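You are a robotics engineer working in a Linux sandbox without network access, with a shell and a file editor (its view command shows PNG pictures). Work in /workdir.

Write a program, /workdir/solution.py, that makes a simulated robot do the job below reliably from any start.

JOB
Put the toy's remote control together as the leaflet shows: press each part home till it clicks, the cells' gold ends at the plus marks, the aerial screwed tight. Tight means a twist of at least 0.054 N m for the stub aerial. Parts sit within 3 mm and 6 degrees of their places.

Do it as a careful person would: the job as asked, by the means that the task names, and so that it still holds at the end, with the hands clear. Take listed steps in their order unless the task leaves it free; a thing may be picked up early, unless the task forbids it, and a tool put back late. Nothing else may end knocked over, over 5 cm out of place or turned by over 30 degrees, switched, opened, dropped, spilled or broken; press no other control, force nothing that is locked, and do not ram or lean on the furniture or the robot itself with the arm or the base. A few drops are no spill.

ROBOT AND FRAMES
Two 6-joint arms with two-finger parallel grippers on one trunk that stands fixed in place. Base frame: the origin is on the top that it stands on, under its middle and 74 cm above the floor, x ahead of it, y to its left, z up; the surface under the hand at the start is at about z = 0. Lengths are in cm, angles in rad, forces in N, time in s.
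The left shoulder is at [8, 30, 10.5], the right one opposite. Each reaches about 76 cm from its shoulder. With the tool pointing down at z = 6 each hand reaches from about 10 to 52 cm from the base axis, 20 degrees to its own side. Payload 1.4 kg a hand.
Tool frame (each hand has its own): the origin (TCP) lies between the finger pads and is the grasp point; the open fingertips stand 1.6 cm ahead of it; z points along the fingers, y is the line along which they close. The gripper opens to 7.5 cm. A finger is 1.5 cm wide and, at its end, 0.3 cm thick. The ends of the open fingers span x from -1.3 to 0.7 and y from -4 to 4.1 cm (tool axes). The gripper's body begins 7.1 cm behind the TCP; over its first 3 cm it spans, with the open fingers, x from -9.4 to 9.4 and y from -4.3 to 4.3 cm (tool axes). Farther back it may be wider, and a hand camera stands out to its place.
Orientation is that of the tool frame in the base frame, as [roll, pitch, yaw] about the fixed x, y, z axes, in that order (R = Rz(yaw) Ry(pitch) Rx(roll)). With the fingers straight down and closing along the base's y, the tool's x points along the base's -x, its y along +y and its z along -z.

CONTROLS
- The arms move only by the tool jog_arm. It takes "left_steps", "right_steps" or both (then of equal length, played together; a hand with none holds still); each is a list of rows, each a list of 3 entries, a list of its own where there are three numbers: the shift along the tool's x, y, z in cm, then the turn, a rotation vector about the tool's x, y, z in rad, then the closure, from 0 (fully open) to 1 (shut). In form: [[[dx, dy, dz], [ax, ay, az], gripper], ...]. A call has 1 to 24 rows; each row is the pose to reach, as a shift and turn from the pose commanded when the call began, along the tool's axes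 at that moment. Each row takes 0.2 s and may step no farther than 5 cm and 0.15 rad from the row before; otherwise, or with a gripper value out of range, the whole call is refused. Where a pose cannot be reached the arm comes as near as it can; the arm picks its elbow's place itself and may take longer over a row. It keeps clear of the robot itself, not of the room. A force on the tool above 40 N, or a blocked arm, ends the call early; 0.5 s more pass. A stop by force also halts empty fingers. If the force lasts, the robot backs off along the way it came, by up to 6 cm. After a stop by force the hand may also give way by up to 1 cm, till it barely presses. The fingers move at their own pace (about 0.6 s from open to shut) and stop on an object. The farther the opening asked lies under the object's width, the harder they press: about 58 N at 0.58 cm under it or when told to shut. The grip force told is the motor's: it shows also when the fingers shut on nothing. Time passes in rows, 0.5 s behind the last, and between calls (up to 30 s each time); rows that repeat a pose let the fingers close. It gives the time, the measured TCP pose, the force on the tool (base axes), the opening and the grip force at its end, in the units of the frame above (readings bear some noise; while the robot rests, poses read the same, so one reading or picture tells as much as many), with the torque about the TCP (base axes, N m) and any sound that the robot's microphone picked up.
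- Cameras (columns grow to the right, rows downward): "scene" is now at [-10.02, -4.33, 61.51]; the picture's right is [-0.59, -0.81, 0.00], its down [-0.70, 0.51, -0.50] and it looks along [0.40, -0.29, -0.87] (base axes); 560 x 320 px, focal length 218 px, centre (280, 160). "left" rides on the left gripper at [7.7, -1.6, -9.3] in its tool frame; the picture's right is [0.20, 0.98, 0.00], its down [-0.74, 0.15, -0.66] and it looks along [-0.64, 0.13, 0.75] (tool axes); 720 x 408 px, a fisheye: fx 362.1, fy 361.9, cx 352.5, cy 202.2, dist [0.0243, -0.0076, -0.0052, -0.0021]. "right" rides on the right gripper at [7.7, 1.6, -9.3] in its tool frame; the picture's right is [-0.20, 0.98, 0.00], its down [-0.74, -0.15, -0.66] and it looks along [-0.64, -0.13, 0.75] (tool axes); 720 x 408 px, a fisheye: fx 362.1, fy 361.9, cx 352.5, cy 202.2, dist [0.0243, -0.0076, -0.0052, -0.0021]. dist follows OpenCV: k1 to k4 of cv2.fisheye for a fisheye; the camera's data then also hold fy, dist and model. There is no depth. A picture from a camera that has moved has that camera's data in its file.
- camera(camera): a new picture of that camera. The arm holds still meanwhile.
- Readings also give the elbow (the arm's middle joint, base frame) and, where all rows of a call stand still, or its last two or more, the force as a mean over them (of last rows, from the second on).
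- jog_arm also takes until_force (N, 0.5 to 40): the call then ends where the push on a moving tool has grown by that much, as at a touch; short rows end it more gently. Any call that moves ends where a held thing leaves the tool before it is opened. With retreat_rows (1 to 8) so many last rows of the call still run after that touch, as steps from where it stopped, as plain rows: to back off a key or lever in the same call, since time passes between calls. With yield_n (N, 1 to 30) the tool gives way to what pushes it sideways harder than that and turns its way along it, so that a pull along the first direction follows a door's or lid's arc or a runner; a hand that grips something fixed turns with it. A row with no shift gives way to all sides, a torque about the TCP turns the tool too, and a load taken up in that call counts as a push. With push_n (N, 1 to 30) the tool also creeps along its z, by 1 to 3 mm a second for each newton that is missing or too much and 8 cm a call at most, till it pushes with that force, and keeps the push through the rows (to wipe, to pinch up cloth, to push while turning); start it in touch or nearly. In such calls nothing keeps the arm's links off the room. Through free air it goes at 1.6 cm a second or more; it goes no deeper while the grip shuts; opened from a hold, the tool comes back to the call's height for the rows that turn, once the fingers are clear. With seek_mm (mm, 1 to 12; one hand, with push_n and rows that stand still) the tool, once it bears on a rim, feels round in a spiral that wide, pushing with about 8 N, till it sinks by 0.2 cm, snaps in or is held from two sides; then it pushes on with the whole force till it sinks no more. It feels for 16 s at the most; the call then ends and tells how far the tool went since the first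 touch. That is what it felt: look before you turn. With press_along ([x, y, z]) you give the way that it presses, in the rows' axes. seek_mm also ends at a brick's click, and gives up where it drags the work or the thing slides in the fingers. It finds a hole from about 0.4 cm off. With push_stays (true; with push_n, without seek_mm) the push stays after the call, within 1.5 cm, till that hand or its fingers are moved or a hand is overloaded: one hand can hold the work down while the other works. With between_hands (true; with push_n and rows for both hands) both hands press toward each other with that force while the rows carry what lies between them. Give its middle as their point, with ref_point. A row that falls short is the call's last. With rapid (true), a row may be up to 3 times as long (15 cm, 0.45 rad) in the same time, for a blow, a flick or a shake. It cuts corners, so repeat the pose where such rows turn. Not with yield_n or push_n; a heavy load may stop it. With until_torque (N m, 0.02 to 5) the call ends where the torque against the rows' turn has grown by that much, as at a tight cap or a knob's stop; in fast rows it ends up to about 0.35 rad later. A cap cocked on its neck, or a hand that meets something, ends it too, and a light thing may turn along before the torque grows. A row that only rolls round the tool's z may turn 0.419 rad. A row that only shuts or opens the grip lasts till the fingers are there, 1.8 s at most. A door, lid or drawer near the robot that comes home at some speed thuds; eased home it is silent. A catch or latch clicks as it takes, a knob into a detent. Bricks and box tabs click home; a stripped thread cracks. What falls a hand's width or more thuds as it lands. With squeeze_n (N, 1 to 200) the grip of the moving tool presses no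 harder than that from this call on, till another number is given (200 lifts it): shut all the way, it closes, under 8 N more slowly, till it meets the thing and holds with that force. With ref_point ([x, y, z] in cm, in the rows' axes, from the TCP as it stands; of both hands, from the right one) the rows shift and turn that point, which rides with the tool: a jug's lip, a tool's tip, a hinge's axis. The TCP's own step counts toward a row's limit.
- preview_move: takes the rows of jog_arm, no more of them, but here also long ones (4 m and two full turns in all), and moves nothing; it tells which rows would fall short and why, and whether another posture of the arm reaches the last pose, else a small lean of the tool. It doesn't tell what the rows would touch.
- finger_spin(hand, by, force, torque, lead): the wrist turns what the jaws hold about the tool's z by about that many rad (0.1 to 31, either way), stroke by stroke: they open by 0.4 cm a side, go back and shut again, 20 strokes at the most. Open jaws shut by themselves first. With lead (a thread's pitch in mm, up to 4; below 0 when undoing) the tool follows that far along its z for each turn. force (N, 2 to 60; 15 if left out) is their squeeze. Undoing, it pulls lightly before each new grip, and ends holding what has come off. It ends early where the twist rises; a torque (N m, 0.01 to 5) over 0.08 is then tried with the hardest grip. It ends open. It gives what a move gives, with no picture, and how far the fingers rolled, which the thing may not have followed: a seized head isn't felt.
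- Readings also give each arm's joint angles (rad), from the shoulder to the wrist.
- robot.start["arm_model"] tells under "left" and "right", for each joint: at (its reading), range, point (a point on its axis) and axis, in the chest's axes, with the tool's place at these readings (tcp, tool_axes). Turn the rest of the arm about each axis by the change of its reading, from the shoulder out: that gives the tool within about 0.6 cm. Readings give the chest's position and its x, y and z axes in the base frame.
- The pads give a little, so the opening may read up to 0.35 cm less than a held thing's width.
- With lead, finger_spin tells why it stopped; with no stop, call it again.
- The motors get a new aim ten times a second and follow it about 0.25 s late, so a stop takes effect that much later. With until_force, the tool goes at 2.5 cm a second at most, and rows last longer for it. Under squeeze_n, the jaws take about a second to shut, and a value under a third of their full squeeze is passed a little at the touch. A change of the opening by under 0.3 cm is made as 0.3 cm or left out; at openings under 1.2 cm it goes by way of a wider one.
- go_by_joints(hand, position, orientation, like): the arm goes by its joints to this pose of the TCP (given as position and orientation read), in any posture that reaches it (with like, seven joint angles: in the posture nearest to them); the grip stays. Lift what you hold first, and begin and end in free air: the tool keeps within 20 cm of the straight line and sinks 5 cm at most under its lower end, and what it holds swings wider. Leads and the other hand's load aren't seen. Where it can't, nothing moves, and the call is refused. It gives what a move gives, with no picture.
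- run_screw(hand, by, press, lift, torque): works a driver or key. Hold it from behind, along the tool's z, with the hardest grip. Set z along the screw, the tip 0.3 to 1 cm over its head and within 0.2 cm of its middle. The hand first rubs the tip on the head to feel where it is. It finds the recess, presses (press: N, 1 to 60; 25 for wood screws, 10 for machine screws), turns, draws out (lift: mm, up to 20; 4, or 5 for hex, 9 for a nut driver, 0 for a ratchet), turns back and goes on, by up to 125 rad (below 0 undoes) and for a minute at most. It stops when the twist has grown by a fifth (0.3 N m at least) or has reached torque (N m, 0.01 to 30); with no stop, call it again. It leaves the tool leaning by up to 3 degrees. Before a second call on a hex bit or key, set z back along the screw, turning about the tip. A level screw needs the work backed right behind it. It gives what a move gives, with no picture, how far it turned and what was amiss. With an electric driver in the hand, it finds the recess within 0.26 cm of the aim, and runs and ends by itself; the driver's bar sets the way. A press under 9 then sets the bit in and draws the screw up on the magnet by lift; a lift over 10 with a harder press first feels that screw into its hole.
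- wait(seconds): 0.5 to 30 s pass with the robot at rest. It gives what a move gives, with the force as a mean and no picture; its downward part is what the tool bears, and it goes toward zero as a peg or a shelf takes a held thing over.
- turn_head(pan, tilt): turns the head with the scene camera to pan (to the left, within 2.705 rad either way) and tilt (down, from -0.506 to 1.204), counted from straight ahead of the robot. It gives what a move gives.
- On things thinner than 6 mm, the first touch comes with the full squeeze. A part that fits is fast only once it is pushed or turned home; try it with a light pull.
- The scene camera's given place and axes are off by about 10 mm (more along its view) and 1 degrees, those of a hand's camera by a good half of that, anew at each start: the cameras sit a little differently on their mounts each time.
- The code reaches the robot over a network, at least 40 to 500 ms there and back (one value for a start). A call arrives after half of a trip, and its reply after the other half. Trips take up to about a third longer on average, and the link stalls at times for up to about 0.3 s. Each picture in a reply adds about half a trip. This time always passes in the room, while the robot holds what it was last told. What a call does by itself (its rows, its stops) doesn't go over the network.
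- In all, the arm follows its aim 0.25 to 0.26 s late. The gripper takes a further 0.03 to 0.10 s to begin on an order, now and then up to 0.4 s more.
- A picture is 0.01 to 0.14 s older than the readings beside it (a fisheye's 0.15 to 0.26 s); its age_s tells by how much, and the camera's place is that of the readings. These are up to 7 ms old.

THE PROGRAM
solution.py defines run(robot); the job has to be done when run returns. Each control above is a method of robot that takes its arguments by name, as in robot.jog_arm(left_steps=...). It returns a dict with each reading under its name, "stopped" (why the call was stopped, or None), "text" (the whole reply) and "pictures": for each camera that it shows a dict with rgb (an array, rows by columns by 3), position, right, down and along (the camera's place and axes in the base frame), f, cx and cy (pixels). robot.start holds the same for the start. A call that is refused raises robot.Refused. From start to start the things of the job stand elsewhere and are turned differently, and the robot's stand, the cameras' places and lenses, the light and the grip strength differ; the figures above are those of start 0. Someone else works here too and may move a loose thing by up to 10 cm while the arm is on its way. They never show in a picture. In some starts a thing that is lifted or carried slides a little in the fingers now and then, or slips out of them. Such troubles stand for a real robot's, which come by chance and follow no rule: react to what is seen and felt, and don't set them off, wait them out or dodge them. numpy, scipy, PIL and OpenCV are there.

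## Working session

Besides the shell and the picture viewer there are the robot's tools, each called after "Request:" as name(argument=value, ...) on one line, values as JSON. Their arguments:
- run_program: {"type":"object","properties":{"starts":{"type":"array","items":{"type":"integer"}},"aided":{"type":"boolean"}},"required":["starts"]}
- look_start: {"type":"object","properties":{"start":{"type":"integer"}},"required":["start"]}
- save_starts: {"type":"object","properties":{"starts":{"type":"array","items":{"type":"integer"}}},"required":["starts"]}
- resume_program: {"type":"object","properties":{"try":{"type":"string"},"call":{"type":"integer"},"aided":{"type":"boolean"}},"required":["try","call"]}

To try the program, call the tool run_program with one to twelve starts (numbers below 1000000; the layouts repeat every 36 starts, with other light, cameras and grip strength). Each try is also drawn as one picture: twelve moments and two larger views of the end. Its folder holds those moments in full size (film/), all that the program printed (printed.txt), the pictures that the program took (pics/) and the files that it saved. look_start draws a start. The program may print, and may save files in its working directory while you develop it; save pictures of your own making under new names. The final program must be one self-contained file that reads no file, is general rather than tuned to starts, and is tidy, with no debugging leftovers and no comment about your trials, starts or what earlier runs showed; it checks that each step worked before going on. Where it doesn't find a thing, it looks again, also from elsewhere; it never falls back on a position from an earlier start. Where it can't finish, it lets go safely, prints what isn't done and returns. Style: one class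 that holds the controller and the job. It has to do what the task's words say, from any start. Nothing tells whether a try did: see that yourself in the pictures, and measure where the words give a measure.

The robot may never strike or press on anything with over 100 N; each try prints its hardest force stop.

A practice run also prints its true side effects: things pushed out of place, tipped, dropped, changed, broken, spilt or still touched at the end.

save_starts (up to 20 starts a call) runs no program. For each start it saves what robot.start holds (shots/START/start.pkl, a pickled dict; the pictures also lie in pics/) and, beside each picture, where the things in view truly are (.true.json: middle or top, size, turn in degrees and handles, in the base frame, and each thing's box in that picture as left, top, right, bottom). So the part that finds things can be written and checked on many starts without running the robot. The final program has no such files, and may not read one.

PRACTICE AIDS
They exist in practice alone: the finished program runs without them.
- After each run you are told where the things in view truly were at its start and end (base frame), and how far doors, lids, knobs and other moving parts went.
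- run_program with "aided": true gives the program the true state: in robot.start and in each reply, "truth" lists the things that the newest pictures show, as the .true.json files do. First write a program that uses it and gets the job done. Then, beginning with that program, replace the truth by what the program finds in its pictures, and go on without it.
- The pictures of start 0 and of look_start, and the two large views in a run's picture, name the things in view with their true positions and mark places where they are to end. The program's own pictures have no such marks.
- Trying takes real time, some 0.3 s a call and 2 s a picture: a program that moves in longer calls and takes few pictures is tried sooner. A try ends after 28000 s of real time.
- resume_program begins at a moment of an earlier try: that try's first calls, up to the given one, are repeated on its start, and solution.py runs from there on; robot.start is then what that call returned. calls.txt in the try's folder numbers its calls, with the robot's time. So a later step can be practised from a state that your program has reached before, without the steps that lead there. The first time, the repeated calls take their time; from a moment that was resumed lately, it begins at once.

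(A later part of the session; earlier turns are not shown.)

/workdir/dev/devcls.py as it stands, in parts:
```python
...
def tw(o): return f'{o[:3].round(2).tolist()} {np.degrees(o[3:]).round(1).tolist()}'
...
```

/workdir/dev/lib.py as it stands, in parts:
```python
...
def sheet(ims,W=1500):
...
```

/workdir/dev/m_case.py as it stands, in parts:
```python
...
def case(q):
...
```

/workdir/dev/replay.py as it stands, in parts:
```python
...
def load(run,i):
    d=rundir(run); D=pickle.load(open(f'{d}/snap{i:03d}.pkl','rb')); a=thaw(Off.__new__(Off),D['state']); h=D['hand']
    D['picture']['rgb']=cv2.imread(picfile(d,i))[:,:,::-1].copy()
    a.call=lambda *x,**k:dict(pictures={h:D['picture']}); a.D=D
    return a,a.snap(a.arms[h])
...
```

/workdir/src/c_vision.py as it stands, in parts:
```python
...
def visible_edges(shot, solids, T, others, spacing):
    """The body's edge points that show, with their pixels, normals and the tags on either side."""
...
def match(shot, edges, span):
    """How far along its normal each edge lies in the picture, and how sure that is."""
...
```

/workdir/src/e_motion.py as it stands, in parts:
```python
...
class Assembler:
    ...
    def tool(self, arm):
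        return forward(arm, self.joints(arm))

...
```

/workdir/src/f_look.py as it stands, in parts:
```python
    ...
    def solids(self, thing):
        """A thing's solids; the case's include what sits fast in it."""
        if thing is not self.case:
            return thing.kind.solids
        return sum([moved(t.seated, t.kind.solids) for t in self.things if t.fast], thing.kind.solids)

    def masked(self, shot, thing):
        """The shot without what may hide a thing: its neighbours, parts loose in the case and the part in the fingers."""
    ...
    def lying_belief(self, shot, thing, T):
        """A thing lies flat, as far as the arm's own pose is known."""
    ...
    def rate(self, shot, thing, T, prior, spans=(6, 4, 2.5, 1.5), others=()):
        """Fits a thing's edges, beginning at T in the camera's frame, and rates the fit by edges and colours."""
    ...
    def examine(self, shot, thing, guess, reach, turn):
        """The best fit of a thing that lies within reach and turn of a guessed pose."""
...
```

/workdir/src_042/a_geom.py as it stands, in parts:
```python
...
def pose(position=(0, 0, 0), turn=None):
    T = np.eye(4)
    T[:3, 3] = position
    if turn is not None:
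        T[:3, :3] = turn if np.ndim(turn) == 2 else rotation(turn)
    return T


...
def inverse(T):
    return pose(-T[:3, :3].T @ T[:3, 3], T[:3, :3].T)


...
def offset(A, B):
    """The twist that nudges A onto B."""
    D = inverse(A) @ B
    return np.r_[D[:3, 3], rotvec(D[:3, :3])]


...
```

```bash
cd /workdir; head -75 runs/045_start126/log.txt | cut -c1-130
```

```text
STEP 0 survey CHECKPOINT 0
cam left True
cam right True
 loc 10 r case q0.79 s0.83 n736 [34.55, -24.22, -0.0, 0.06, 0.05, 159.46] e1.1 2.1s
 loc 10 r rest q0.94 s0.60 n246 [18.22, 12.52, 0.03, -0.04, -0.11, -66.83] e0.7 0.6s
 loc 10 r face cover q0.71 s0.55 n109 [30.98, -39.1, -0.1, 0.68, 0.14, -121.6] e1.8 0.9s
 loc 12 l rest q0.86 s0.43 n171 [18.53, 12.25, -0.0, -0.04, 0.0, -67.23] e0.5 0.2s
 loc 14 r rest q0.89 s0.44 n135 [18.38, 12.07, 0.03, -0.37, -0.25, -68.48] e0.7 0.1s
 loc 14 r battery cover q0.97 s0.88 n242 [39.39, -8.59, -0.13, 0.27, 0.82, -86.53] e0.4 0.5s
 loc 16 l rest q0.97 s0.58 n299 [18.08, 12.82, 0.09, -0.3, -0.17, -68.04] e0.9 0.0s
 loc 18 l rest q0.97 s0.63 n374 [17.98, 12.82, 0.13, -0.6, -0.3, -67.33] e0.9 0.0s
 loc 20 l rest q0.96 s0.54 n433 [18.15, 13.63, 0.08, -1.02, 0.8, -68.0] e1.3 0.2s
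 loc 22 l rest q0.88 s0.64 n294 [18.36, 13.61, -0.02, -0.13, -0.85, -67.87] e1.2 0.0s
 loc 25 l rest q0.98 s0.58 n364 [18.1, 13.4, 0.15, -0.52, 0.19, -68.32] e1.1 0.0s
   bias c25 [ 0.8 -0.3  0.7  2.1 -1.4  3. ] [0.58 0.42 0.3  0.23 0.2  0.56]
 loc 27 r case q0.77 s0.80 n994 [33.73, -23.75, -0.13, 0.79, -0.19, 158.46] e0.9 0.3s
 loc 29 r case q0.67 s0.72 n883 [33.83, -23.94, -0.02, 0.73, -0.41, 158.6] e0.7 0.3s
 loc 31 r case q0.74 s0.81 n1039 [33.81, -23.74, -0.05, 0.1, 0.06, 158.31] e0.9 0.1s
 loc 33 r case q0.66 s0.82 n763 [33.9, -23.85, -0.08, 0.31, 0.01, 158.17] e0.8 0.3s
   bias c33 [ 1.5  0.6 -1.  -0.1 -0.9  2.6] [0.3  0.37 0.4  0.24 0.16 0.31]
 loc 36 r case q0.81 s0.83 n736 [33.89, -23.71, 0.06, -0.05, -0.08, 158.42] e1.0 0.1s
 loc 36 r rest q0.93 s0.59 n224 [18.24, 13.32, 0.19, -0.09, 0.12, -67.88] e1.0 0.0s
 loc 36 r battery cover q0.96 s0.82 n153 [39.54, -7.01, -0.08, -0.35, 0.69, -86.31] e1.2 0.1s
 loc 36 r board q0.67 s0.49 n134 [20.96, 15.98, 1.29, 0.61, 0.36, -67.23] e1.4 0.9s
 loc 36 r button q0.81 s0.72 n25 [22.73, -21.76, -0.0, -0.2, 0.14, 16.43] e0.7 0.4s
 loc 36 r cell q0.82 s0.52 n49 [43.08, 9.29, 0.6, -0.07, -0.57, -107.06] e1.6 1.0s
 loc 36 r knob q0.90 s0.43 n53 [30.24, -7.33, -0.06, -0.2, -0.35, 40.18] e1.1 0.4s
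 loc 38 l board q0.89 s0.75 n319 [20.85, 15.68, 1.46, -0.08, 0.21, -67.87] e1.2 0.1s
 loc 38 l cell q0.82 s0.50 n62 [43.09, 8.98, 0.4, -0.01, -0.31, -107.0] e1.3 0.1s
 loc 38 l knob q0.86 s0.32 n40 [30.06, -7.25, -0.08, 0.04, -0.06, -22.55] e1.2 0.1s
 loc 38 l aerial q0.95 s0.71 n133 [17.77, 6.86, 0.53, -0.23, -0.07, 7.3] e0.8 0.4s
 loc 38 l lying switch q0.84 s0.71 n93 [13.79, -12.76, 0.09, 0.65, -0.27, -88.67] e1.0 0.4s
 loc 40 r battery cover q0.93 s0.77 n90 [40.34, -5.99, -0.53, -0.19, -0.12, -88.49] e2.4 0.1s
 loc 40 r aerial q0.90 s0.48 n67 [18.12, 8.05, 0.76, 0.24, -0.74, 116.41] e1.9 0.1s
 loc 40 r lying switch q0.72 s0.67 n125 [13.66, -13.04, 0.37, 0.49, 0.61, -93.35] e0.8 0.1s
 loc 40 r knob q0.87 s0.33 n44 [30.43, -6.97, -0.08, -0.09, -0.07, 75.46] e1.5 0.1s
 loc 42 r rest q0.96 s0.71 n135 [18.32, 13.56, 0.03, -0.49, 0.03, -68.01] e1.1 0.1s
 loc 42 r battery cover q0.81 s0.85 n221 [39.7, -6.52, -0.54, 0.64, -0.09, -87.18] e1.7 0.1s
 loc 42 r board q0.59 s0.52 n196 [20.93, 16.0, 1.27, 0.23, -0.08, -68.09] e1.4 0.2s
 loc 42 r knob q0.92 s0.57 n79 [30.1, -7.18, -0.11, -0.12, -0.24, 91.81] e1.2 0.1s
 loc 44 l case q0.74 s0.75 n422 [33.96, -23.76, -0.19, -1.17, 0.01, 158.63] e0.9 0.1s
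 loc 44 l battery cover q0.84 s0.85 n175 [39.55, -7.24, -0.32, 0.29, -0.03, -86.92] e1.0 0.1s
 loc 44 l cell q0.95 s0.59 n92 [43.19, 9.07, 0.26, -0.06, -0.41, -107.02] e1.4 0.1s
 loc 44 l knob q0.89 s0.56 n55 [30.09, -7.41, -0.09, 0.24, 0.16, 126.74] e1.0 0.1s
 loc 46 r case q0.83 s0.74 n647 [33.75, -23.69, -0.01, 0.34, -0.36, 157.99] e0.9 0.2s
 loc 46 r face cover q0.76 s0.64 n139 [29.7, -38.43, 0.09, 0.63, -0.6, -123.67] e0.9 0.2s
 loc 46 r battery cover q0.97 s0.88 n236 [39.52, -6.97, -0.39, -0.31, 0.67, -86.48] e1.2 0.1s
 loc 46 r cell q0.78 s0.60 n54 [42.95, 9.1, 0.35, 0.0, -0.81, -108.13] e1.4 0.1s
 loc 48 l rest q0.76 s0.64 n171 [18.08, 14.13, 0.01, -0.01, -0.74, -67.96] e1.7 0.1s
 loc 48 l board q0.85 s0.70 n268 [21.37, 14.82, 1.42, -0.35, -1.64, -68.4] e0.2 0.2s
 loc 48 l aerial q0.93 s0.61 n107 [18.4, 5.66, 0.54, 1.36, -0.1, 133.22] e0.5 0.2s
 loc 48 l knob q0.84 s0.32 n32 [31.24, -9.32, -0.06, -0.05, 0.03, 0.21] e1.5 0.4s
 loc 50 r rest q0.87 s0.77 n155 [18.26, 13.64, 0.05, -0.15, 0.33, -67.51] e1.2 0.1s
 loc 50 r battery cover q0.97 s0.87 n257 [39.51, -6.74, -0.05, 0.4, 0.86, -86.23] e1.5 0.1s
 loc 50 r board q0.60 s0.47 n170 [20.82, 15.98, 1.42, 0.34, 0.47, -67.57] e1.4 0.2s
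 loc 50 r aerial q0.90 s0.63 n102 [17.55, 7.34, 0.6, -0.08, 0.19, 88.1] e1.4 0.2s
 loc 50 r cell q0.82 s0.61 n56 [43.19, 9.82, 0.41, -0.07, -0.96, -106.83] e2.1 0.1s
 loc 50 r lying switch q0.76 s0.76 n132 [13.74, -13.21, 0.38, -0.64, 0.56, -90.58] e0.6 0.1s
 loc 50 r knob q0.92 s0.56 n76 [30.15, -7.04, -0.13, -0.41, -0.11, 132.66] e1.4 0.1s
 loc 50 r knob None 0.1s
 loc 52 r case q0.65 s0.81 n785 [33.92, -23.96, -0.06, 0.26, 0.25, 157.92] e0.8 0.4s
 loc 52 r battery cover q0.95 s0.81 n180 [39.92, -6.94, -0.72, 0.06, -0.07, -86.7] e1.4 0.1s
 loc 52 r button q0.92 s0.75 n93 [22.69, -21.97, 0.05, 0.77, 0.14, 4.78] e0.5 0.1s
 loc 52 r lying switch q0.74 s0.58 n113 [13.81, -13.79, 0.32, -0.45, 0.51, -91.71] e0.0 0.2s
 loc 52 r knob q0.88 s0.37 n47 [30.14, -7.84, -0.09, -0.1, 0.34, 152.47] e0.6 0.2s
 loc 52 r knob None 0.1s
 loc 52 r cell q0.80 s0.44 n41 [42.69, 8.04, 0.46, 0.0, -0.85, -107.18] e0.6 0.6s
 loc 54 l battery cover q0.96 s0.89 n240 [39.39, -7.23, -0.01, 0.01, -0.98, -87.66] e1.0 0.1s
 loc 54 l board q0.83 s0.64 n166 [20.73, 15.56, 1.55, -0.05, 0.45, -67.81] e1.1 0.1s
 loc 54 l cell None 0.1s
 loc 54 l lying switch q0.47 s0.62 n26 [22.38, 14.68, 0.61, 0.02, -0.0, -67.82] e29.8 WRONG 0.4s
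 loc 56 l rest q0.97 s0.86 n366 [18.18, 13.21, 0.24, -0.53, -0.47, -67.99] e0.9 0.1s
 loc 56 l board q0.67 s0.67 n236 [20.88, 15.36, 1.55, -0.32, -0.69, -68.33] e0.9 0.2s
 loc 56 l aerial q0.96 s0.63 n117 [17.93, 6.56, 0.61, 0.51, 0.76, 89.93] e0.5 0.2s
 loc 56 l button q0.86 s0.64 n45 [23.24, -23.04, -0.08, -0.16, -0.04, -31.6] e1.0 0.1s
```

```bash
cd /workdir; grep -v " loc .*q0.[6-9].*e[0-2]\.[0-9] " runs/045_start126/log.txt | sed -n 4,75p | cut -c1-120; echo; grep -v " loc .*q0.[6-9].*e[0-2]\.[0-9] " runs/045_start130/log.txt | sed -n 4,60p | cut -c1-120
```

```text
   bias c25 [ 0.8 -0.3  0.7  2.1 -1.4  3. ] [0.58 0.42 0.3  0.23 0.2  0.56]
   bias c33 [ 1.5  0.6 -1.  -0.1 -0.9  2.6] [0.3  0.37 0.4  0.24 0.16 0.31]
 loc 42 r board q0.59 s0.52 n196 [20.93, 16.0, 1.27, 0.23, -0.08, -68.09] e1.4 0.2s
 loc 50 r knob None 0.1s
 loc 52 r knob None 0.1s
 loc 54 l cell None 0.1s
 loc 54 l lying switch q0.47 s0.62 n26 [22.38, 14.68, 0.61, 0.02, -0.0, -67.82] e29.8 WRONG 0.4s
 loc 56 l lying switch None 0.1s
 loc 56 l knob None 0.0s
 loc 58 r cell None 0.1s
 loc 58 r lying switch None 0.0s
 loc 58 r knob None 0.0s
 loc 60 l lying switch None 0.1s
 loc 62 r lying switch None 0.1s
 loc 62 r knob None 0.0s
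 loc 62 r knob None 0.0s
 loc 64 l cell None 0.2s
 loc 66 l cell None 0.3s
 loc 69 r cell None 0.5s
 loc 72 l cell None 0.5s
 loc 92 l cell None 0.2s
 loc 94 l cell None 0.3s
 loc 97 r cell None 0.5s
 loc 100 l cell None 0.5s
   TROUBLE c100 the cell is lost
      at find:1811 < survey:1839
cam left False
cam right False
 loc 112 l rest None 0.3s
 loc 114 l rest None 0.4s
 loc 117 l rest None 0.4s
 loc 119 l rest None 0.6s
 loc 121 l rest None 0.4s
 loc 124 l battery cover None 0.2s
 loc 126 l battery cover None 0.5s
 loc 128 l battery cover None 0.6s
 loc 130 l battery cover None 0.2s
 loc 132 l battery cover None 0.4s
 loc 135 l case None 0.5s
 loc 138 l case None 2.7s
 loc 141 l case None 0.5s
 loc 144 l case None 0.4s
 loc 148 l case None 2.5s
 loc 151 l face cover None 0.8s
 loc 153 l face cover None 0.9s
 loc 155 l face cover None 0.9s
 loc 157 l face cover None 1.0s
 loc 159 l face cover None 0.9s
   TROUBLE c159 the left hand's camera shows too little
      at tune:1824 < tune:2144 < survey:1835
 loc 162 r case None 0.9s
 loc 164 r case None 1.8s
 loc 167 l case None 0.5s
 loc 170 r case q0.53 s0.66 n404 [31.42, -34.03, -0.48, -0.41, -3.2, 150.59] e9.7 WRONG 1.0s
cam left False
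cam right False
 loc 181 l battery cover None 0.5s
 loc 183 l battery cover None 0.1s
 loc 185 l battery cover None 0.3s
 loc 187 l battery cover None 0.6s
 loc 189 l battery cover None 0.1s
 loc 192 l case None 0.3s
 loc 195 l case None 1.0s
 loc 199 l case None 0.4s
 loc 202 l case None 0.3s
 loc 205 l case None 0.3s
 loc 208 l face cover None 0.3s
 loc 211 l face cover None 0.2s
 loc 214 l face cover None 0.3s
 loc 216 l face cover None 0.3s
 loc 218 l face cover None 0.2s
   TROUBLE c218 the left hand's camera shows too little

   bias c34 [-1.7 -0.4  0.9  1.  -1.6  0.4] [0.24 0.37 0.39 0.22 0.14 0.3 ]
   bias c45 [-0.2  0.4  0.   3.4  0.2  0.2] [0.34 0.29 0.26 0.16 0.19 0.33]
 loc 51 r cell None 0.1s
 loc 64 l battery cover None 0.1s
 loc 72 l battery cover q0.50 s0.44 n61 [10.28, -10.02, 0.05, -0.83, 0.05, -9.92] e2.7 0.1s
 loc 74 r battery cover None 0.1s
 loc 76 l battery cover q0.76 s0.72 n90 [14.5, -10.8, 0.07, -1.06, -0.3, -7.82] e6.9 WRONG 0.2s
 loc 76 l board q0.58 s0.53 n166 [31.65, 9.89, 1.26, -0.29, -0.65, -90.76] e1.1 0.3s
 loc 76 l knob q0.48 s0.68 n29 [7.02, 21.07, 0.12, 0.07, -0.16, 36.92] e57.0 WRONG 0.3s
 loc 78 l knob None 0.4s
 loc 81 r knob None 0.3s
 loc 84 r battery cover None 0.1s
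 loc 86 l battery cover None 0.1s
 loc 88 r battery cover q0.53 s0.45 n135 [11.68, -9.17, -0.06, -0.18, 0.11, -10.75] e3.8 0.1s
 loc 103 l battery cover None 0.1s
 loc 111 l battery cover None 0.1s
 loc 113 r battery cover None 0.1s
 loc 115 l knob None 0.0s
 loc 117 l battery cover q0.54 s0.40 n99 [9.82, -10.05, 0.09, -0.9, 0.07, -8.56] e2.3 0.1s
 loc 117 l knob q0.46 s0.65 n29 [7.07, 21.07, 0.12, 0.18, 0.04, 15.91] e57.0 WRONG 0.3s
 loc 119 l knob None 0.4s
 loc 122 r knob None 0.3s
   TROUBLE c122 the knob is lost
      at find:1811 < survey:1839
cam left False
cam right False
 loc 136 l rest None 0.5s
 loc 138 l rest None 0.5s
 loc 140 l rest None 0.9s
 loc 142 l rest None 0.3s
 loc 144 l rest None 0.5s
 loc 146 l battery cover None 0.5s
 loc 148 l battery cover q0.51 s0.55 n60 [-0.4, -11.25, 0.34, -0.48, -0.18, 51.75] e8.7 WRONG 0.6s
 loc 156 l battery cover None 0.5s
 loc 159 l case None 0.4s
 loc 161 l case None 1.1s
 loc 164 l case None 0.5s
 loc 166 l case None 0.4s
 loc 168 l case None 1.0s
 loc 171 l face cover None 0.2s
 loc 173 l face cover None 0.2s
 loc 175 l face cover None 0.2s
 loc 177 l face cover None 0.3s
 loc 180 l face cover None 0.2s
   TROUBLE c180 the left hand's camera shows too little
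      at tune:1824 < tune:2144 < survey:1835
 loc 184 r case None 1.1s
 loc 186 r case None 2.0s
 loc 189 l case None 0.4s
 loc 192 r case q0.47 s0.61 n382 [12.47, -34.02, 0.61, 0.49, 0.57, 47.23] e21.9 WRONG 2.4s
cam left False
cam right False
 loc 203 l rest None 0.8s
 loc 205 l rest None 0.4s
 loc 207 l rest None 0.6s
 loc 209 l rest None 0.5s
 loc 211 l rest None 0.4s
```

```bash
cd /workdir; grep " cell" runs/045_start126/log.txt | head -24 | cut -c1-110; cat dev/cat.py | head -40; python dev/cat.py 0.6 full 45:126:50,52,66,94 45:130:76,78,103,113
```

```text
 loc 36 r cell q0.82 s0.52 n49 [43.08, 9.29, 0.6, -0.07, -0.57, -107.06] e1.6 1.0s
 loc 38 l cell q0.82 s0.50 n62 [43.09, 8.98, 0.4, -0.01, -0.31, -107.0] e1.3 0.1s
 loc 44 l cell q0.95 s0.59 n92 [43.19, 9.07, 0.26, -0.06, -0.41, -107.02] e1.4 0.1s
 loc 46 r cell q0.78 s0.60 n54 [42.95, 9.1, 0.35, 0.0, -0.81, -108.13] e1.4 0.1s
 loc 50 r cell q0.82 s0.61 n56 [43.19, 9.82, 0.41, -0.07, -0.96, -106.83] e2.1 0.1s
 loc 52 r cell q0.80 s0.44 n41 [42.69, 8.04, 0.46, 0.0, -0.85, -107.18] e0.6 0.6s
 loc 54 l cell None 0.1s
 loc 58 r cell None 0.1s
 loc 58 r cell q0.79 s0.44 n28 [42.41, 8.56, 0.59, 0.0, -0.63, -107.92] e1.2 0.2s
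 loc 64 l cell None 0.2s
 loc 66 l cell None 0.3s
 loc 69 r cell None 0.5s
 loc 72 l cell None 0.5s
 loc 74 r cell q0.80 s0.42 n52 [42.76, 9.16, 0.54, -0.0, -0.72, -107.09] e1.5 0.2s
 loc 76 l cell q0.77 s0.47 n57 [42.93, 8.93, 0.44, -0.02, 0.1, -105.84] e1.3 0.2s
 loc 80 r cell q0.88 s0.53 n40 [42.9, 9.04, 0.48, -0.01, -1.21, -106.83] e1.4 0.2s
 loc 82 l cell q0.93 s0.61 n90 [42.99, 8.93, 0.16, -0.04, -0.25, -107.04] e1.2 0.1s
 loc 84 r cell q0.75 s0.55 n53 [42.65, 9.28, 0.33, 0.0, -0.92, -107.49] e1.7 0.2s
 loc 88 r cell q0.91 s0.60 n64 [43.05, 9.81, 0.34, -0.06, -0.77, -107.04] e2.1 0.1s
 loc 90 r cell q0.86 s0.40 n46 [42.55, 8.35, 0.48, -0.01, -0.77, -106.74] e0.9 0.6s
 loc 92 l cell None 0.2s
 loc 94 l cell None 0.3s
 loc 97 r cell None 0.5s
 loc 100 l cell None 0.5s
# cat.py scale crop run:start:ids ...
import sys,os,cv2,numpy as np
exec(open('/workdir/dev/replay.py').read())
sc=float(sys.argv[1]); mode=sys.argv[2]; ims=[]
for spec in sys.argv[3:]:
  run_,ids=spec.rsplit(':',1); d=rundir(run_)
  for i in ids.split(','):
    raw=i.endswith('r'); cl=i.endswith('c'); i=int(i.rstrip('rc')); a,shot=load(run_,i); F=[]
    try:
        f=open(f'{d}/fit{i:03d}.pkl','rb')
        while not raw: F.append(pickle.load(f))
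    except (EOFError,FileNotFoundError): pass
    F=[(n,a.solids(a.case) if n=='case' else KINDS[n].solids,T) for n,s,T in F]
    F=list({(n,)+tuple((T[:3,3]/3).round()):(n,s,T) for n,s,T in F}.values())
    items=[visible_edges(shot,s,T,[(b[1],b[2]) for b in F if b[0]!=n],0.12/sc).pixels for n,s,T in F]
    crop=None if mode=='auto' and items else [0,0,720,408] if mode in('full','auto') else [int(v) for v in mode.split(',')]
    ims.append(draw(classes(shot)[:,:,::-1] if cl else a.D['picture']['rgb'],items[-1:] if crop is None else items,crop,sc,text=f'{run_}:{i}'))
cv2.imwrite('/workdir/pics/m.png',sheet(ims,1560))
```

View /workdir/pics/m.png

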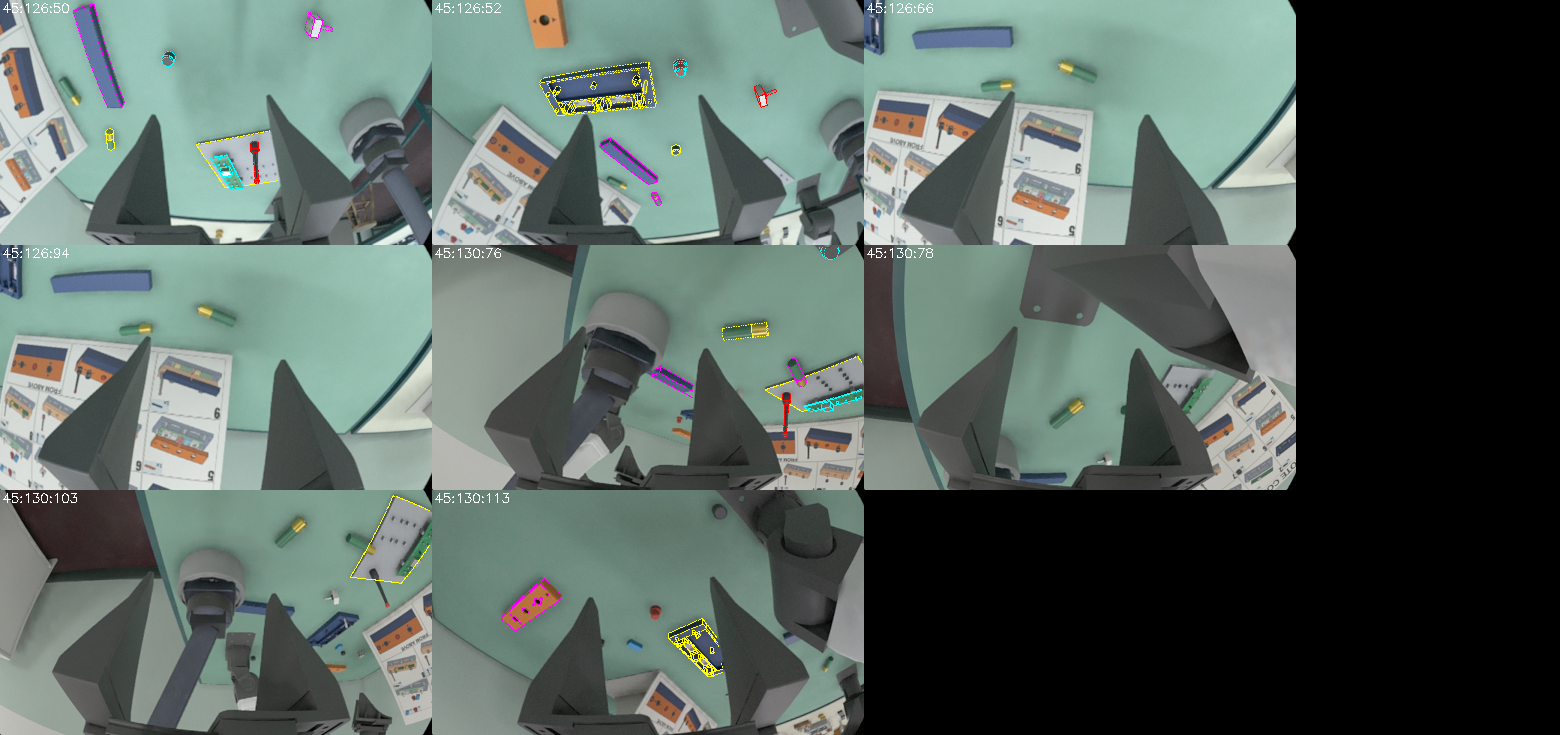

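```bash
cd /workdir; sed -n '/^STEP 7/,/^STEP 8/p' runs/045_start122/log.txt | grep -v "      at\|   hold\|   grip\|   floor\|   touch" | head -40 | cut -c1-150; grep -h "case None" runs/045_start{121,125,131}/log.txt | awk '{printf "%s ",$2}'
```

```text
STEP 7 face cover CHECKPOINT 340
 loc 342 r face cover q0.82 s0.77 n431 [23.65, -37.29, -0.15, -0.26, 1.01, -27.06] e2.5 0.2s
   plan c342 ('face cover', 'right', (3.0), (0.0))
   relay c342 ('right', (1.030096396763967), ([24., -8.]))
 loc 345 r face cover q0.82 s0.73 n510 [23.51, -37.16, -0.11, 0.12, 1.21, -26.88] e2.6 0.1s
 loc 349 r face cover q0.78 s0.74 n455 [23.45, -37.23, -0.16, 0.0, 1.19, -27.02] e2.7 0.2s
 loc 349 r face cover q0.77 s0.74 n447 [23.45, -37.24, -0.17, -0.15, 1.09, -27.01] e2.7 0.0s
 loc 367 r face cover q0.85 s0.67 n425 [24.14, -7.88, -0.04, 1.07, 0.15, 60.13] e1.2 0.2s
   plan c367 ('face cover', 'left', (0.9980331048054394), (0.0))
 loc 371 l face cover q0.77 s0.72 n365 [23.93, -8.15, 0.12, 0.67, 0.54, 60.51] e1.5 0.2s
 loc 374 l face cover q0.78 s0.69 n418 [24.01, -8.13, 0.12, 0.67, 0.32, 60.57] e1.4 0.2s
 loc 374 l face cover q0.79 s0.69 n428 [24.01, -8.13, 0.13, 0.57, 0.4, 60.58] e1.4 0.0s
 loc 384 l case q0.88 s0.29 n869 [20.57, 1.84, -0.05, 0.25, 0.1, 60.18] e0.9 0.5s
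 held 384 face cover () q0.76 s0.50 n399 d [0.03, 0.0, 0.01] [-0.1, 0.1, 0.3] open 3.74
 held 384 face cover (True,) q0.77 s0.51 n405 d [0.02, 0.01, 0.02] [-0.4, 0.0, 0.2] open 3.74
   miss c384 [0.17, -0.15, 0.42] [-0.7, 0.0, -0.7]
 loc 388 l case None 0.3s
   TROUBLE c388 the case is not where it was
 loc 398 l case q0.85 s0.74 n1944 [20.56, 2.1, -0.01, 0.17, 0.38, 60.18] e0.7 0.3s
 loc 400 l face cover q0.79 s0.76 n448 [13.86, 9.72, -0.06, 0.16, -0.68, -120.62] e0.5 0.2s
   plan c400 ('face cover', 'left', (1.1806292325681886), (0.34820589294823967))
 loc 403 l face cover q0.77 s0.72 n374 [13.91, 9.76, 0.01, 0.3, -0.37, -120.46] e0.4 0.2s
 loc 406 l face cover q0.78 s0.73 n432 [13.93, 9.72, 0.02, 0.68, -0.46, -120.43] e0.5 0.2s
 loc 406 l face cover q0.78 s0.72 n435 [13.93, 9.72, 0.01, 0.8, -0.52, -120.43] e0.5 0.0s
 loc 418 l case q0.89 s0.40 n1046 [20.52, 1.93, -0.05, 0.69, 0.3, 60.17] e0.9 0.4s
 held 418 face cover () q0.73 s0.48 n395 d [0.07, 0.0, 0.03] [-0.1, 0.0, -0.1] open 3.74
 held 418 face cover (True,) q0.74 s0.49 n407 d [0.06, 0.02, 0.05] [-0.8, -0.0, -0.1] open 3.74
   miss c418 [0.13, 0.43, 0.1] [-0.4, -0.1, -0.4]
 loc 420 l case None 0.2s
   TROUBLE c420 the case is not where it was
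 loc 431 l case q0.86 s0.76 n1956 [20.54, 2.03, 0.01, 0.12, 0.26, 59.89] e0.8 0.3s
 loc 433 l face cover q0.77 s0.79 n437 [14.05, 9.85, 0.02, 0.31, -0.66, -115.67] e0.6 0.2s
   plan c433 ('face cover', 'left', (2.043664442939901), (0.4730685459892477))
 loc 436 l face cover q0.78 s0.72 n374 [14.06, 9.98, 0.03, 0.3, -0.34, -115.48] e0.5 0.2s
 loc 439 l face cover q0.76 s0.73 n421 [14.11, 10.0, 0.04, 0.41, -0.38, -115.41] e0.4 0.1s
 loc 439 l face cover q0.77 s0.72 n429 [14.11, 9.99, 0.02, 0.59, -0.47, -115.42] e0.4 0.0s
 loc 451 l case q0.89 s0.38 n949 [20.5, 1.9, -0.06, 0.35, 0.18, 60.09] e0.9 0.4s
 held 451 face cover () q0.74 s0.50 n404 d [0.02, -0.0, 0.03] [0.1, 0.1, 0.1] open 3.74
 held 451 face cover (True,) q0.76 s0.50 n410 d [-0.0, 0.01, 0.06] [-0.6, -0.0, 0.1] open 3.74
   miss c451 [0.31, 0.04, 0.11] [-0.3, 0.5, -0.3]
12 416 452 486 516 555 618 671 482 426 463 507 563 619 711 744 795 834 890 1673 1744 1900 
```

```bash
cd /workdir; export OMP_NUM_THREADS=1; python dev/cat.py 0.7 full 45:122:384,388,388c 45:121:416 45:125:482 45:131:426,1673,1744
```

```text
(no output)
```

View /workdir/pics/m.png

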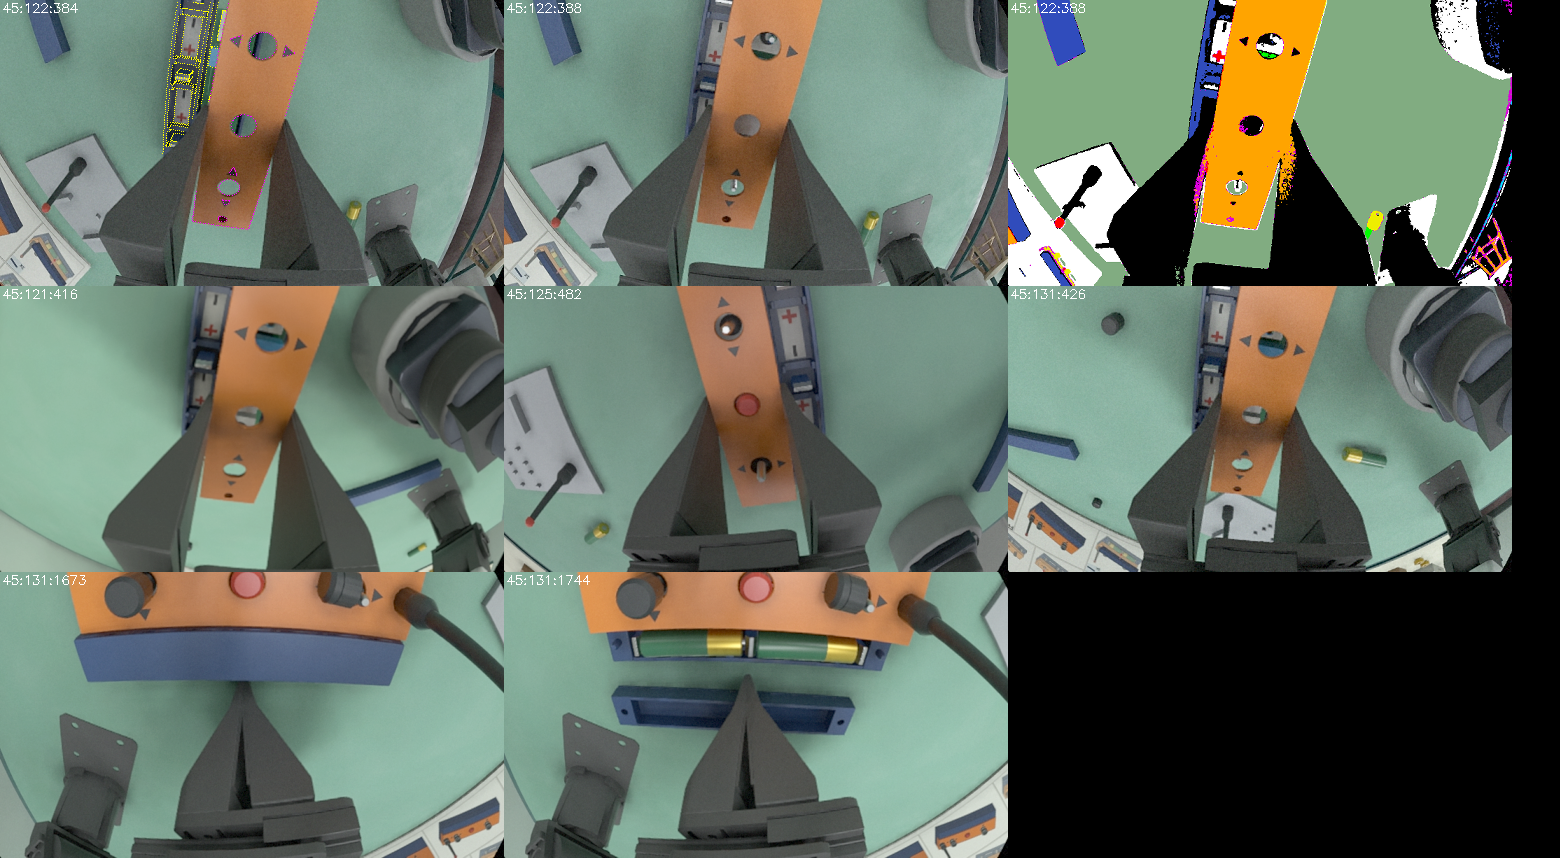

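```bash
cd /workdir; export OMP_NUM_THREADS=1; cat > /tmp/t.py <<'E'
exec(open('/workdir/dev/replay.py').read())
for run,ids in (('45:122',[388,420]),('45:121',[416,452,486,516,555,618,671]),('45:125',[482]),('45:131',[426,463,507,563,1673,1744,1900])):
  for i in ids:
    a,shot=load(run,i); v=a.masked(shot,a.case); T=inverse(shot.camera)@a.case.pose
    r0=a.rate(v,a.case,T,a.lying_belief(v,a.case,T)); r=a.examine(v,a.case,a.case.pose,1.5,.2)
    f=lambda r:f'q{r.quality:.2f} s{r.score:.2f} n{r.count} {tw(offset(T,r.pose))}'
    print(run,i,f(r0),'|',f(r) if r.merit!=r0.merit else '')
E
python /tmp/t.py
```

```text
45:122 388 q0.75 s0.24 n401 [-0.14, 0.19, -0.01] [0.4, -0.0, -0.2] | q0.78 s0.23 n401 [-0.14, 0.19, -0.01] [0.4, -0.1, -0.2]
45:122 420 q0.97 s0.24 n550 [0.02, -0.02, -0.04] [-0.3, 0.0, -0.2] | 
45:121 416 q0.90 s0.11 n490 [0.17, -0.04, -0.01] [-0.6, -0.3, 0.2] | 
45:121 452 q0.78 s0.18 n853 [-0.28, 0.01, 0.28] [-0.1, 0.3, -0.2] | q0.78 s0.18 n846 [-0.28, 0.01, 0.28] [-0.1, 0.3, -0.2]
45:121 486 q0.61 s0.19 n699 [-0.23, 0.11, 0.28] [0.7, 0.2, -0.2] | q0.82 s0.19 n912 [-0.36, 0.09, 0.19] [0.5, 0.2, -0.2]
45:121 516 q0.82 s0.20 n984 [-0.28, 0.04, 0.21] [0.2, 0.2, -0.2] | 
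45:121 555 q0.83 s0.17 n560 [0.11, -0.08, 0.05] [-0.1, 0.0, -0.0] | 
45:121 618 q0.56 s0.32 n159 [-0.18, 0.16, 0.28] [-0.0, 0.6, -0.3] | 
45:121 671 q0.59 s0.18 n645 [-0.19, -0.01, 0.27] [0.4, 0.4, -0.2] | q0.83 s0.22 n905 [-0.37, -0.01, 0.27] [0.3, 0.1, -0.2]
45:125 482 q0.97 s0.24 n601 [-0.05, 0.06, 0.01] [0.0, 0.0, -0.0] | 
45:131 426 q0.93 s0.23 n570 [0.19, -0.15, 0.01] [-0.1, 0.2, 0.3] | 
45:131 463 q0.92 s0.18 n590 [0.16, -0.09, 0.07] [-0.0, 0.2, 0.3] | 
45:131 507 q0.90 s0.21 n576 [-0.04, 0.04, -0.04] [0.2, 0.4, -0.3] | 
45:131 563 q0.39 s0.43 n187 [0.03, -0.18, -0.25] [0.0, -0.2, 0.1] | q0.43 s0.40 n127 [1.0, -0.19, -0.29] [0.0, 0.3, -0.0]
45:131 1673 q0.44 s0.46 n383 [-0.1, 0.03, 0.01] [-0.3, 0.1, 0.4] | 
45:131 1744 q0.42 s0.47 n391 [-0.0, -0.04, -0.04] [-0.1, 0.1, 0.0] | 
45:131 1900 q0.43 s0.46 n385 [-0.07, 0.01, 0.02] [0.0, 0.3, 0.3] | 
```

```bash
cd /workdir; export OMP_NUM_THREADS=1; cat > dev/edges.py <<'E'
# edges.py scale name RUN:START:ids : green = edge found, red = not, of a fresh fit
exec(open('/workdir/dev/replay.py').read())
sc=float(sys.argv[1]); name=sys.argv[2]; ims=[]
for spec in sys.argv[3:]:
  run_,ids=spec.rsplit(':',1)
  for i in ids.split(','):
    a,shot=load(run_,int(i)); th=min([t for t in a.things if t.name==name and t.pose is not None],key=lambda t:np.linalg.norm(t.pose[:3,3]-a.tool(shot.arm)[:3,3]))
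    v=a.masked(shot,th); r=a.examine(v,th,th.pose,1.5,.2)
    e=visible_edges(v,a.solids(th),r.pose,[],np.linalg.norm(r.pose[:3,3])*2.5/362); sh,su=match(v,e,1.5); ok=(abs(sh)<1)&(su>.25)
    im=a.D['picture']['rgb'][:,:,::-1].copy(); im[v.hidden]=im[v.hidden]*0.6; im=cv2.resize(im,None,fx=sc,fy=sc)
    for p,o,c in zip(e.pixels,ok,e.contrast):
        if c: cv2.circle(im,tuple(((p+.5)*sc).astype(int).tolist()),1,(0,255,0) if o else (0,0,255),-1)
    cv2.putText(im,f'{run_}:{i} q{r.quality:.2f} s{r.score:.2f} n{r.count}',(4,int(400*sc)),0,.5,(255,255,255)); ims.append(im)
cv2.imwrite('/workdir/pics/m.png',sheet(ims,1560))
E
python dev/edges.py 1.05 case 45:131:563,1673,1744 45:121:618
```

```text
(no output)
```

View /workdir/pics/m.png

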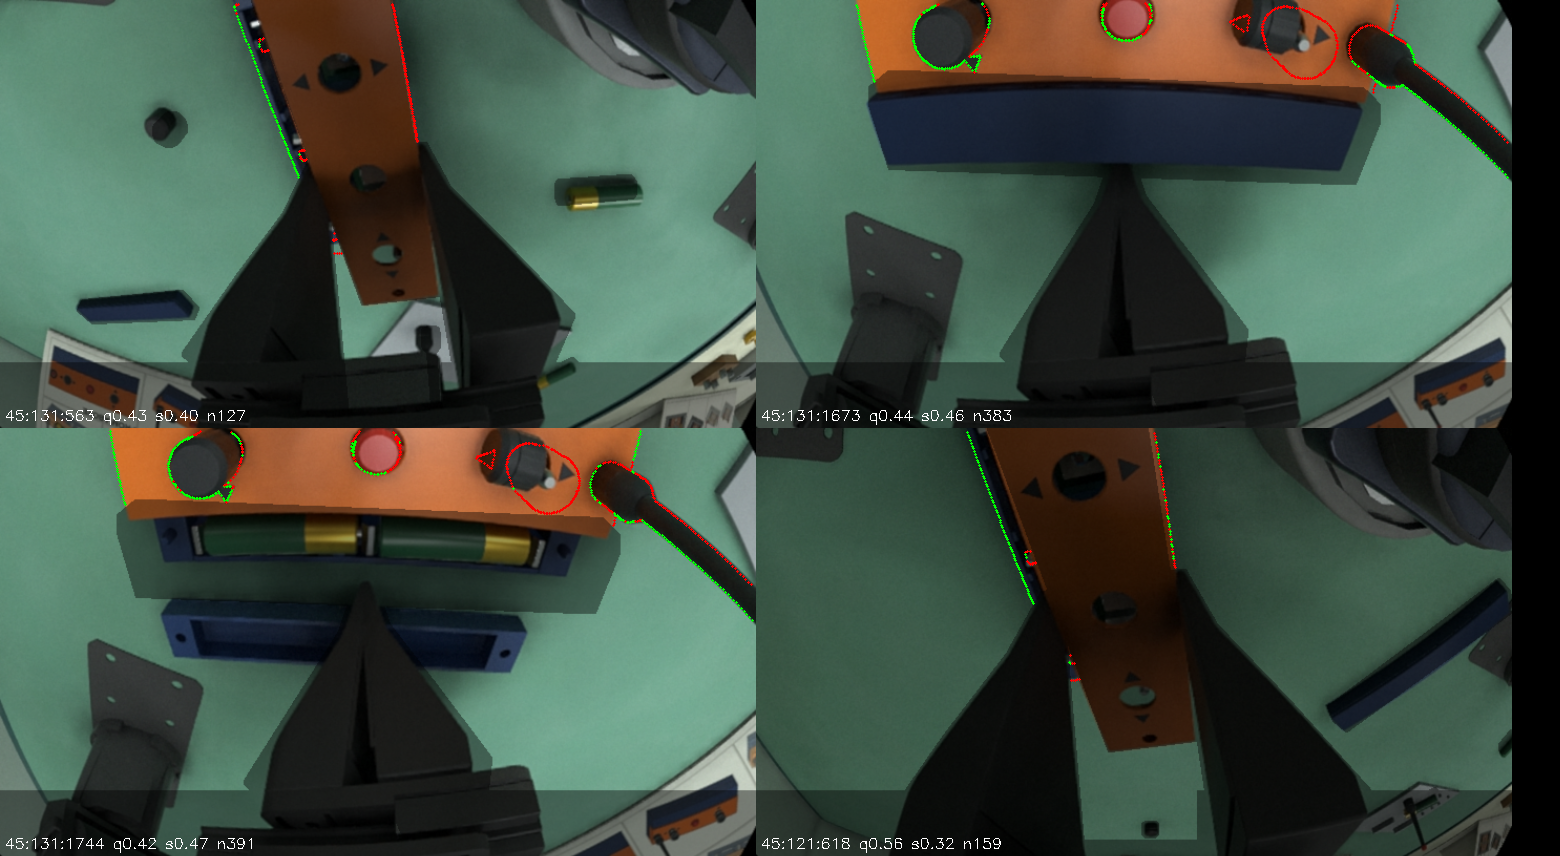

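```bash
cd /workdir; sed -n '/^STEP 8/,/TROUBLE/p' runs/045_start131/log.txt | grep -v " loc .*case q\|   miss" | cut -c1-150 | tail -50
```

```text
STEP 8 knob CHECKPOINT 968
 loc 971 r knob q0.94 s0.69 n111 [15.01, -17.13, -0.28, 0.36, -0.37, -12.18] e0.2 0.2s
   plan c971 ('knob', 'right', (0.0), (0.0))
 loc 974 r knob q0.93 s0.70 n117 [15.05, -17.2, -0.24, -0.14, -0.49, -26.7] e0.3 0.2s
 loc 976 r knob q0.83 s0.71 n120 [15.08, -17.16, -0.34, -0.21, -0.06, -18.36] e0.2 0.2s
   touch c978 -1.97 -9.58 -0.34 179.48 -0.01 137.83 F 0.1 0.1 4.7 o 3.14
   floor c978 0.2816270499037161
 loc 976 r knob q0.82 s0.69 n122 [14.93, -17.09, -0.07, -0.12, -0.08, -55.21] e0.3 0.0s
   grip c983 1.38 58.9 [0.5, 0.5, 0.3]
   hold c983 [0.03, -0.04, -0.03] [0.0, -0.3, -0.1]
 held 986 knob () q0.68 s0.72 n56 d [-0.01, -0.04, 0.03] [-0.2, 0.6, -0.0] open 1.38
 held 988 knob () q0.71 s0.52 n52 d [0.01, -0.0, -0.01] [0.1, 0.1, -0.0] open 1.38
 held 990 knob () q0.37 s0.30 n53 d [-0.01, 0.0, -0.01] [0.0, -0.0, 0.0] open 1.38
 held 990 knob (True,) q0.42 s0.55 n27 d [-0.19, -0.06, -0.86] [0.2, -21.2, -0.1] open 1.38
 held 992 knob () q0.00 s0.30 n29 d [-0.06, 0.09, 0.0] [0.2, 0.1, 0.2] open 1.38
 held 992 knob (True,) q0.10 s0.45 n13 d [0.02, -0.09, 0.11] [-0.4, -1.5, -0.2] open 1.38
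 held 994 knob () q0.00 s0.34 n29 d [0.01, -0.03, 0.0] [-0.1, 0.0, -0.1] open 1.38
 held 994 knob (True,) q0.54 s0.48 n52 d [0.04, -0.09, 1.14] [-0.1, 20.6, 0.2] open 1.38
   touch c996 4.29 1.1 3.47 0.03 -0.53 0.45 F -0.2 0.2 3.0 o 1.38
 held 997 knob () q0.72 s0.21 n60 d [0.01, 0.01, 0.0] [0.1, 0.6, -0.0] open 1.38
   TAP c997 4.13 1.04 3.6 -0.16 0.0 0.58 F -0.2 0.2 3.0 o 1.38
      truth [([3.7, 1.21, 4.7], [4.0, 5.3], 170, 1)]
   press c998 4.16 1.01 3.54 -0.33 -0.12 0.46 F 0.7 1.1 11.9 o 1.38
   press c999 4.13 1.04 3.6 0.02 -0.28 0.46 F 1.0 -0.1 2.9 o 1.38
   press c1000 4.12 1.0 3.52 -0.16 -0.4 0.35 F 0.3 -1.6 14.5 o 1.38
   press c1001 4.18 0.96 3.45 -0.15 -0.4 0.35 F -0.6 0.0 21.3 o 1.38
   press c1002 4.17 0.96 3.42 -0.21 -0.34 0.46 F -1.0 0.2 24.0 o 1.38
   press c1003 4.0 0.83 3.15 -0.73 0.05 0.46 F -0.2 -0.7 27.6 o 1.38
   press c1004 4.02 0.78 3.03 -0.85 0.16 0.23 F -0.4 0.4 31.4 o 1.38
   press c1005 4.12 1.02 3.59 0.07 -0.23 0.35 F -0.4 -0.6 3.5 o 1.38
   tips c1016 [0.16, -0.05, -0.89] [0.0, 0.1, -0.1]
   tips c1018 [0.12, 0.08, -0.78] [-0.4, 0.1, -0.0]
   tips c1020 [0.08, -0.02, -1.1] [0.2, -0.0, 0.0]
   touch c1021 4.12 1.05 4.02 -179.44 -0.13 179.86 F 0.5 -0.2 2.4 o 0.0
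   press c1022 4.17 1.08 3.9 -179.49 0.05 179.75 F 0.5 0.1 9.6 o 0.0
   press c1023 4.14 1.05 4.02 -179.34 -0.37 179.87 F -0.1 0.3 2.9 o 0.0
   TROUBLE c1025 the knob does not sit home
```

```bash
cd /workdir; sed -n '/^STEP 12/,/TROUBLE/p' runs/045_start120/log.txt | grep -v " loc .*case q\|   miss" | cut -c1-150 | tail -42; sed -n '/^STEP 11/,/^STEP 12/p' runs/045_start120/log.txt | tail -8 | cut -c1-150
```

```text
STEP 12 cell CHECKPOINT 754
 loc 756 l cell q0.73 s0.68 n102 [28.96, 25.27, 0.12, -0.03, 0.12, 67.13] e1.6 0.2s
   plan c756 ('cell', 'left', (0.6078345201090966), (0.0))
 loc 760 l cell q0.81 s0.80 n135 [28.61, 25.88, 0.16, -0.04, 1.41, 58.98] e1.2 0.2s
 loc 762 l cell q0.77 s0.80 n154 [28.69, 25.76, 0.41, 0.09, 3.86, 60.38] e1.3 0.1s
   touch c764 -16.35 -25.34 0.09 -178.78 8.54 37.28 F 0.0 -1.1 3.8 o 2.95
   floor c764 0.1761205807397055
 loc 762 l cell q0.77 s0.81 n162 [28.65, 25.65, 0.53, -0.03, 4.89, 60.57] e1.2 0.0s
   grip c769 1.27 57.1 [0.9, -0.2, 0.1]
   hold c769 [0.04, 0.04, -0.02] [-0.1, -0.3, 0.1]
 held 773 cell () q0.59 s0.54 n81 d [0.1, 0.06, -0.05] [-0.1, 1.7, -0.2] open 1.27
 held 773 cell (True,) q0.71 s0.54 n91 d [0.3, 0.03, -0.35] [0.3, 4.7, -0.5] open 1.27
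 held 775 cell () q0.73 s0.52 n97 d [0.0, 0.0, -0.01] [-0.0, -0.1, 0.2] open 1.27
 held 775 cell (True,) q0.64 s0.52 n86 d [0.09, -0.02, -0.13] [0.1, 0.4, -0.0] open 1.27
 held 777 cell () q0.69 s0.53 n97 d [-0.03, -0.03, 0.04] [0.2, -0.3, 0.9] open 1.27
 held 777 cell (True,) q0.71 s0.54 n99 d [0.0, -0.03, -0.01] [0.8, -0.0, 0.5] open 1.27
 held 779 cell () q0.72 s0.53 n101 d [-0.0, 0.01, 0.0] [-0.1, -0.0, -0.4] open 1.27
 held 779 cell (True,) q0.68 s0.53 n95 d [0.03, 0.02, -0.04] [0.4, 0.1, -0.7] open 1.27
   touch c781 -2.9 -1.93 2.12 0.07 0.16 0.38 F 0.8 -1.5 4.0 o 1.27
 held 782 cell () q0.55 s0.46 n74 d [-0.04, 0.04, 0.02] [-0.0, -0.6, -0.5] open 1.27
 held 782 cell (True,) q0.52 s0.50 n76 d [0.08, 0.02, -0.12] [0.5, 0.2, -0.8] open 1.27
   TAP c782 -2.86 -1.88 2.14 0.09 -0.5 0.87 F 0.8 -1.5 4.0 o 1.27
      truth [([2.87, -1.89, 1.4], [0.5, 2.2], -1, 14), ([-3.26, -2.01, 2.5], [1.7, 3.3], 1, 4)]
   tips c792 [0.05, 0.27, -0.85] [0.3, 1.0, 0.1]
   tips c794 [0.05, 0.02, -0.84] [-0.1, 0.2, 0.1]
   touch c795 -2.99 -2.0 2.46 179.73 0.06 -0.06 F -0.4 0.0 3.0 o 0.73
   press c796 -3.01 -1.95 2.31 179.85 0.16 -0.05 F -0.2 -0.7 10.4 o 0.73
   press c797 -3.01 -1.94 2.26 179.9 0.1 -0.05 F -0.7 0.0 14.6 o 0.73
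   press c798 -3.0 -1.93 2.19 179.96 0.15 -0.05 F -0.6 -0.2 18.9 o 0.73
   press c799 -3.0 -1.99 2.09 -179.99 0.03 0.06 F -1.3 -2.1 22.7 o 0.73
   press c800 -2.98 -1.94 2.03 -179.99 0.03 0.06 F -1.0 -2.1 26.7 o 0.73
   press c801 -2.78 -1.81 1.61 -179.52 -0.69 -0.05 F -0.8 -1.2 29.4 o 0.73
   press c802 -2.96 -2.02 2.42 179.43 -0.1 0.05 F 0.3 0.5 4.1 o 0.75
   TROUBLE c804 the cell does not sit home
 loc 750 r case q0.72 s0.73 n889 [23.76, -3.98, 0.03, -0.36, -0.99, -156.65] e0.9 0.5s
   tips c750 [0.06, 0.01, -1.0] [0.4, -0.2, 0.4]
   touch c751 2.68 -1.98 2.37 -179.76 0.29 -0.39 F 0.6 0.8 2.7 o 0.75
   !! c752 None ['heard: snap']
   press c752 2.6 -1.88 1.81 -179.44 0.04 -0.5 F 1.1 -0.5 6.7 o 0.76
   press c753 2.71 -1.94 1.93 -179.57 -0.19 -0.27 F 1.0 0.5 2.0 o 0.76
DONE cell calls 41 cpu 5 t 1168 [([2.87, -1.89, 1.8], [1.0, 2.7], -1, 13)]
STEP 12 cell CHECKPOINT 754
```

```bash
cd /workdir; export OMP_NUM_THREADS=1; python dev/cat.py 1.3 220,0,500,300 45:131:988,990,990r,994,997 45:120:762,773,779,782,794
```

```text
(no output)
```

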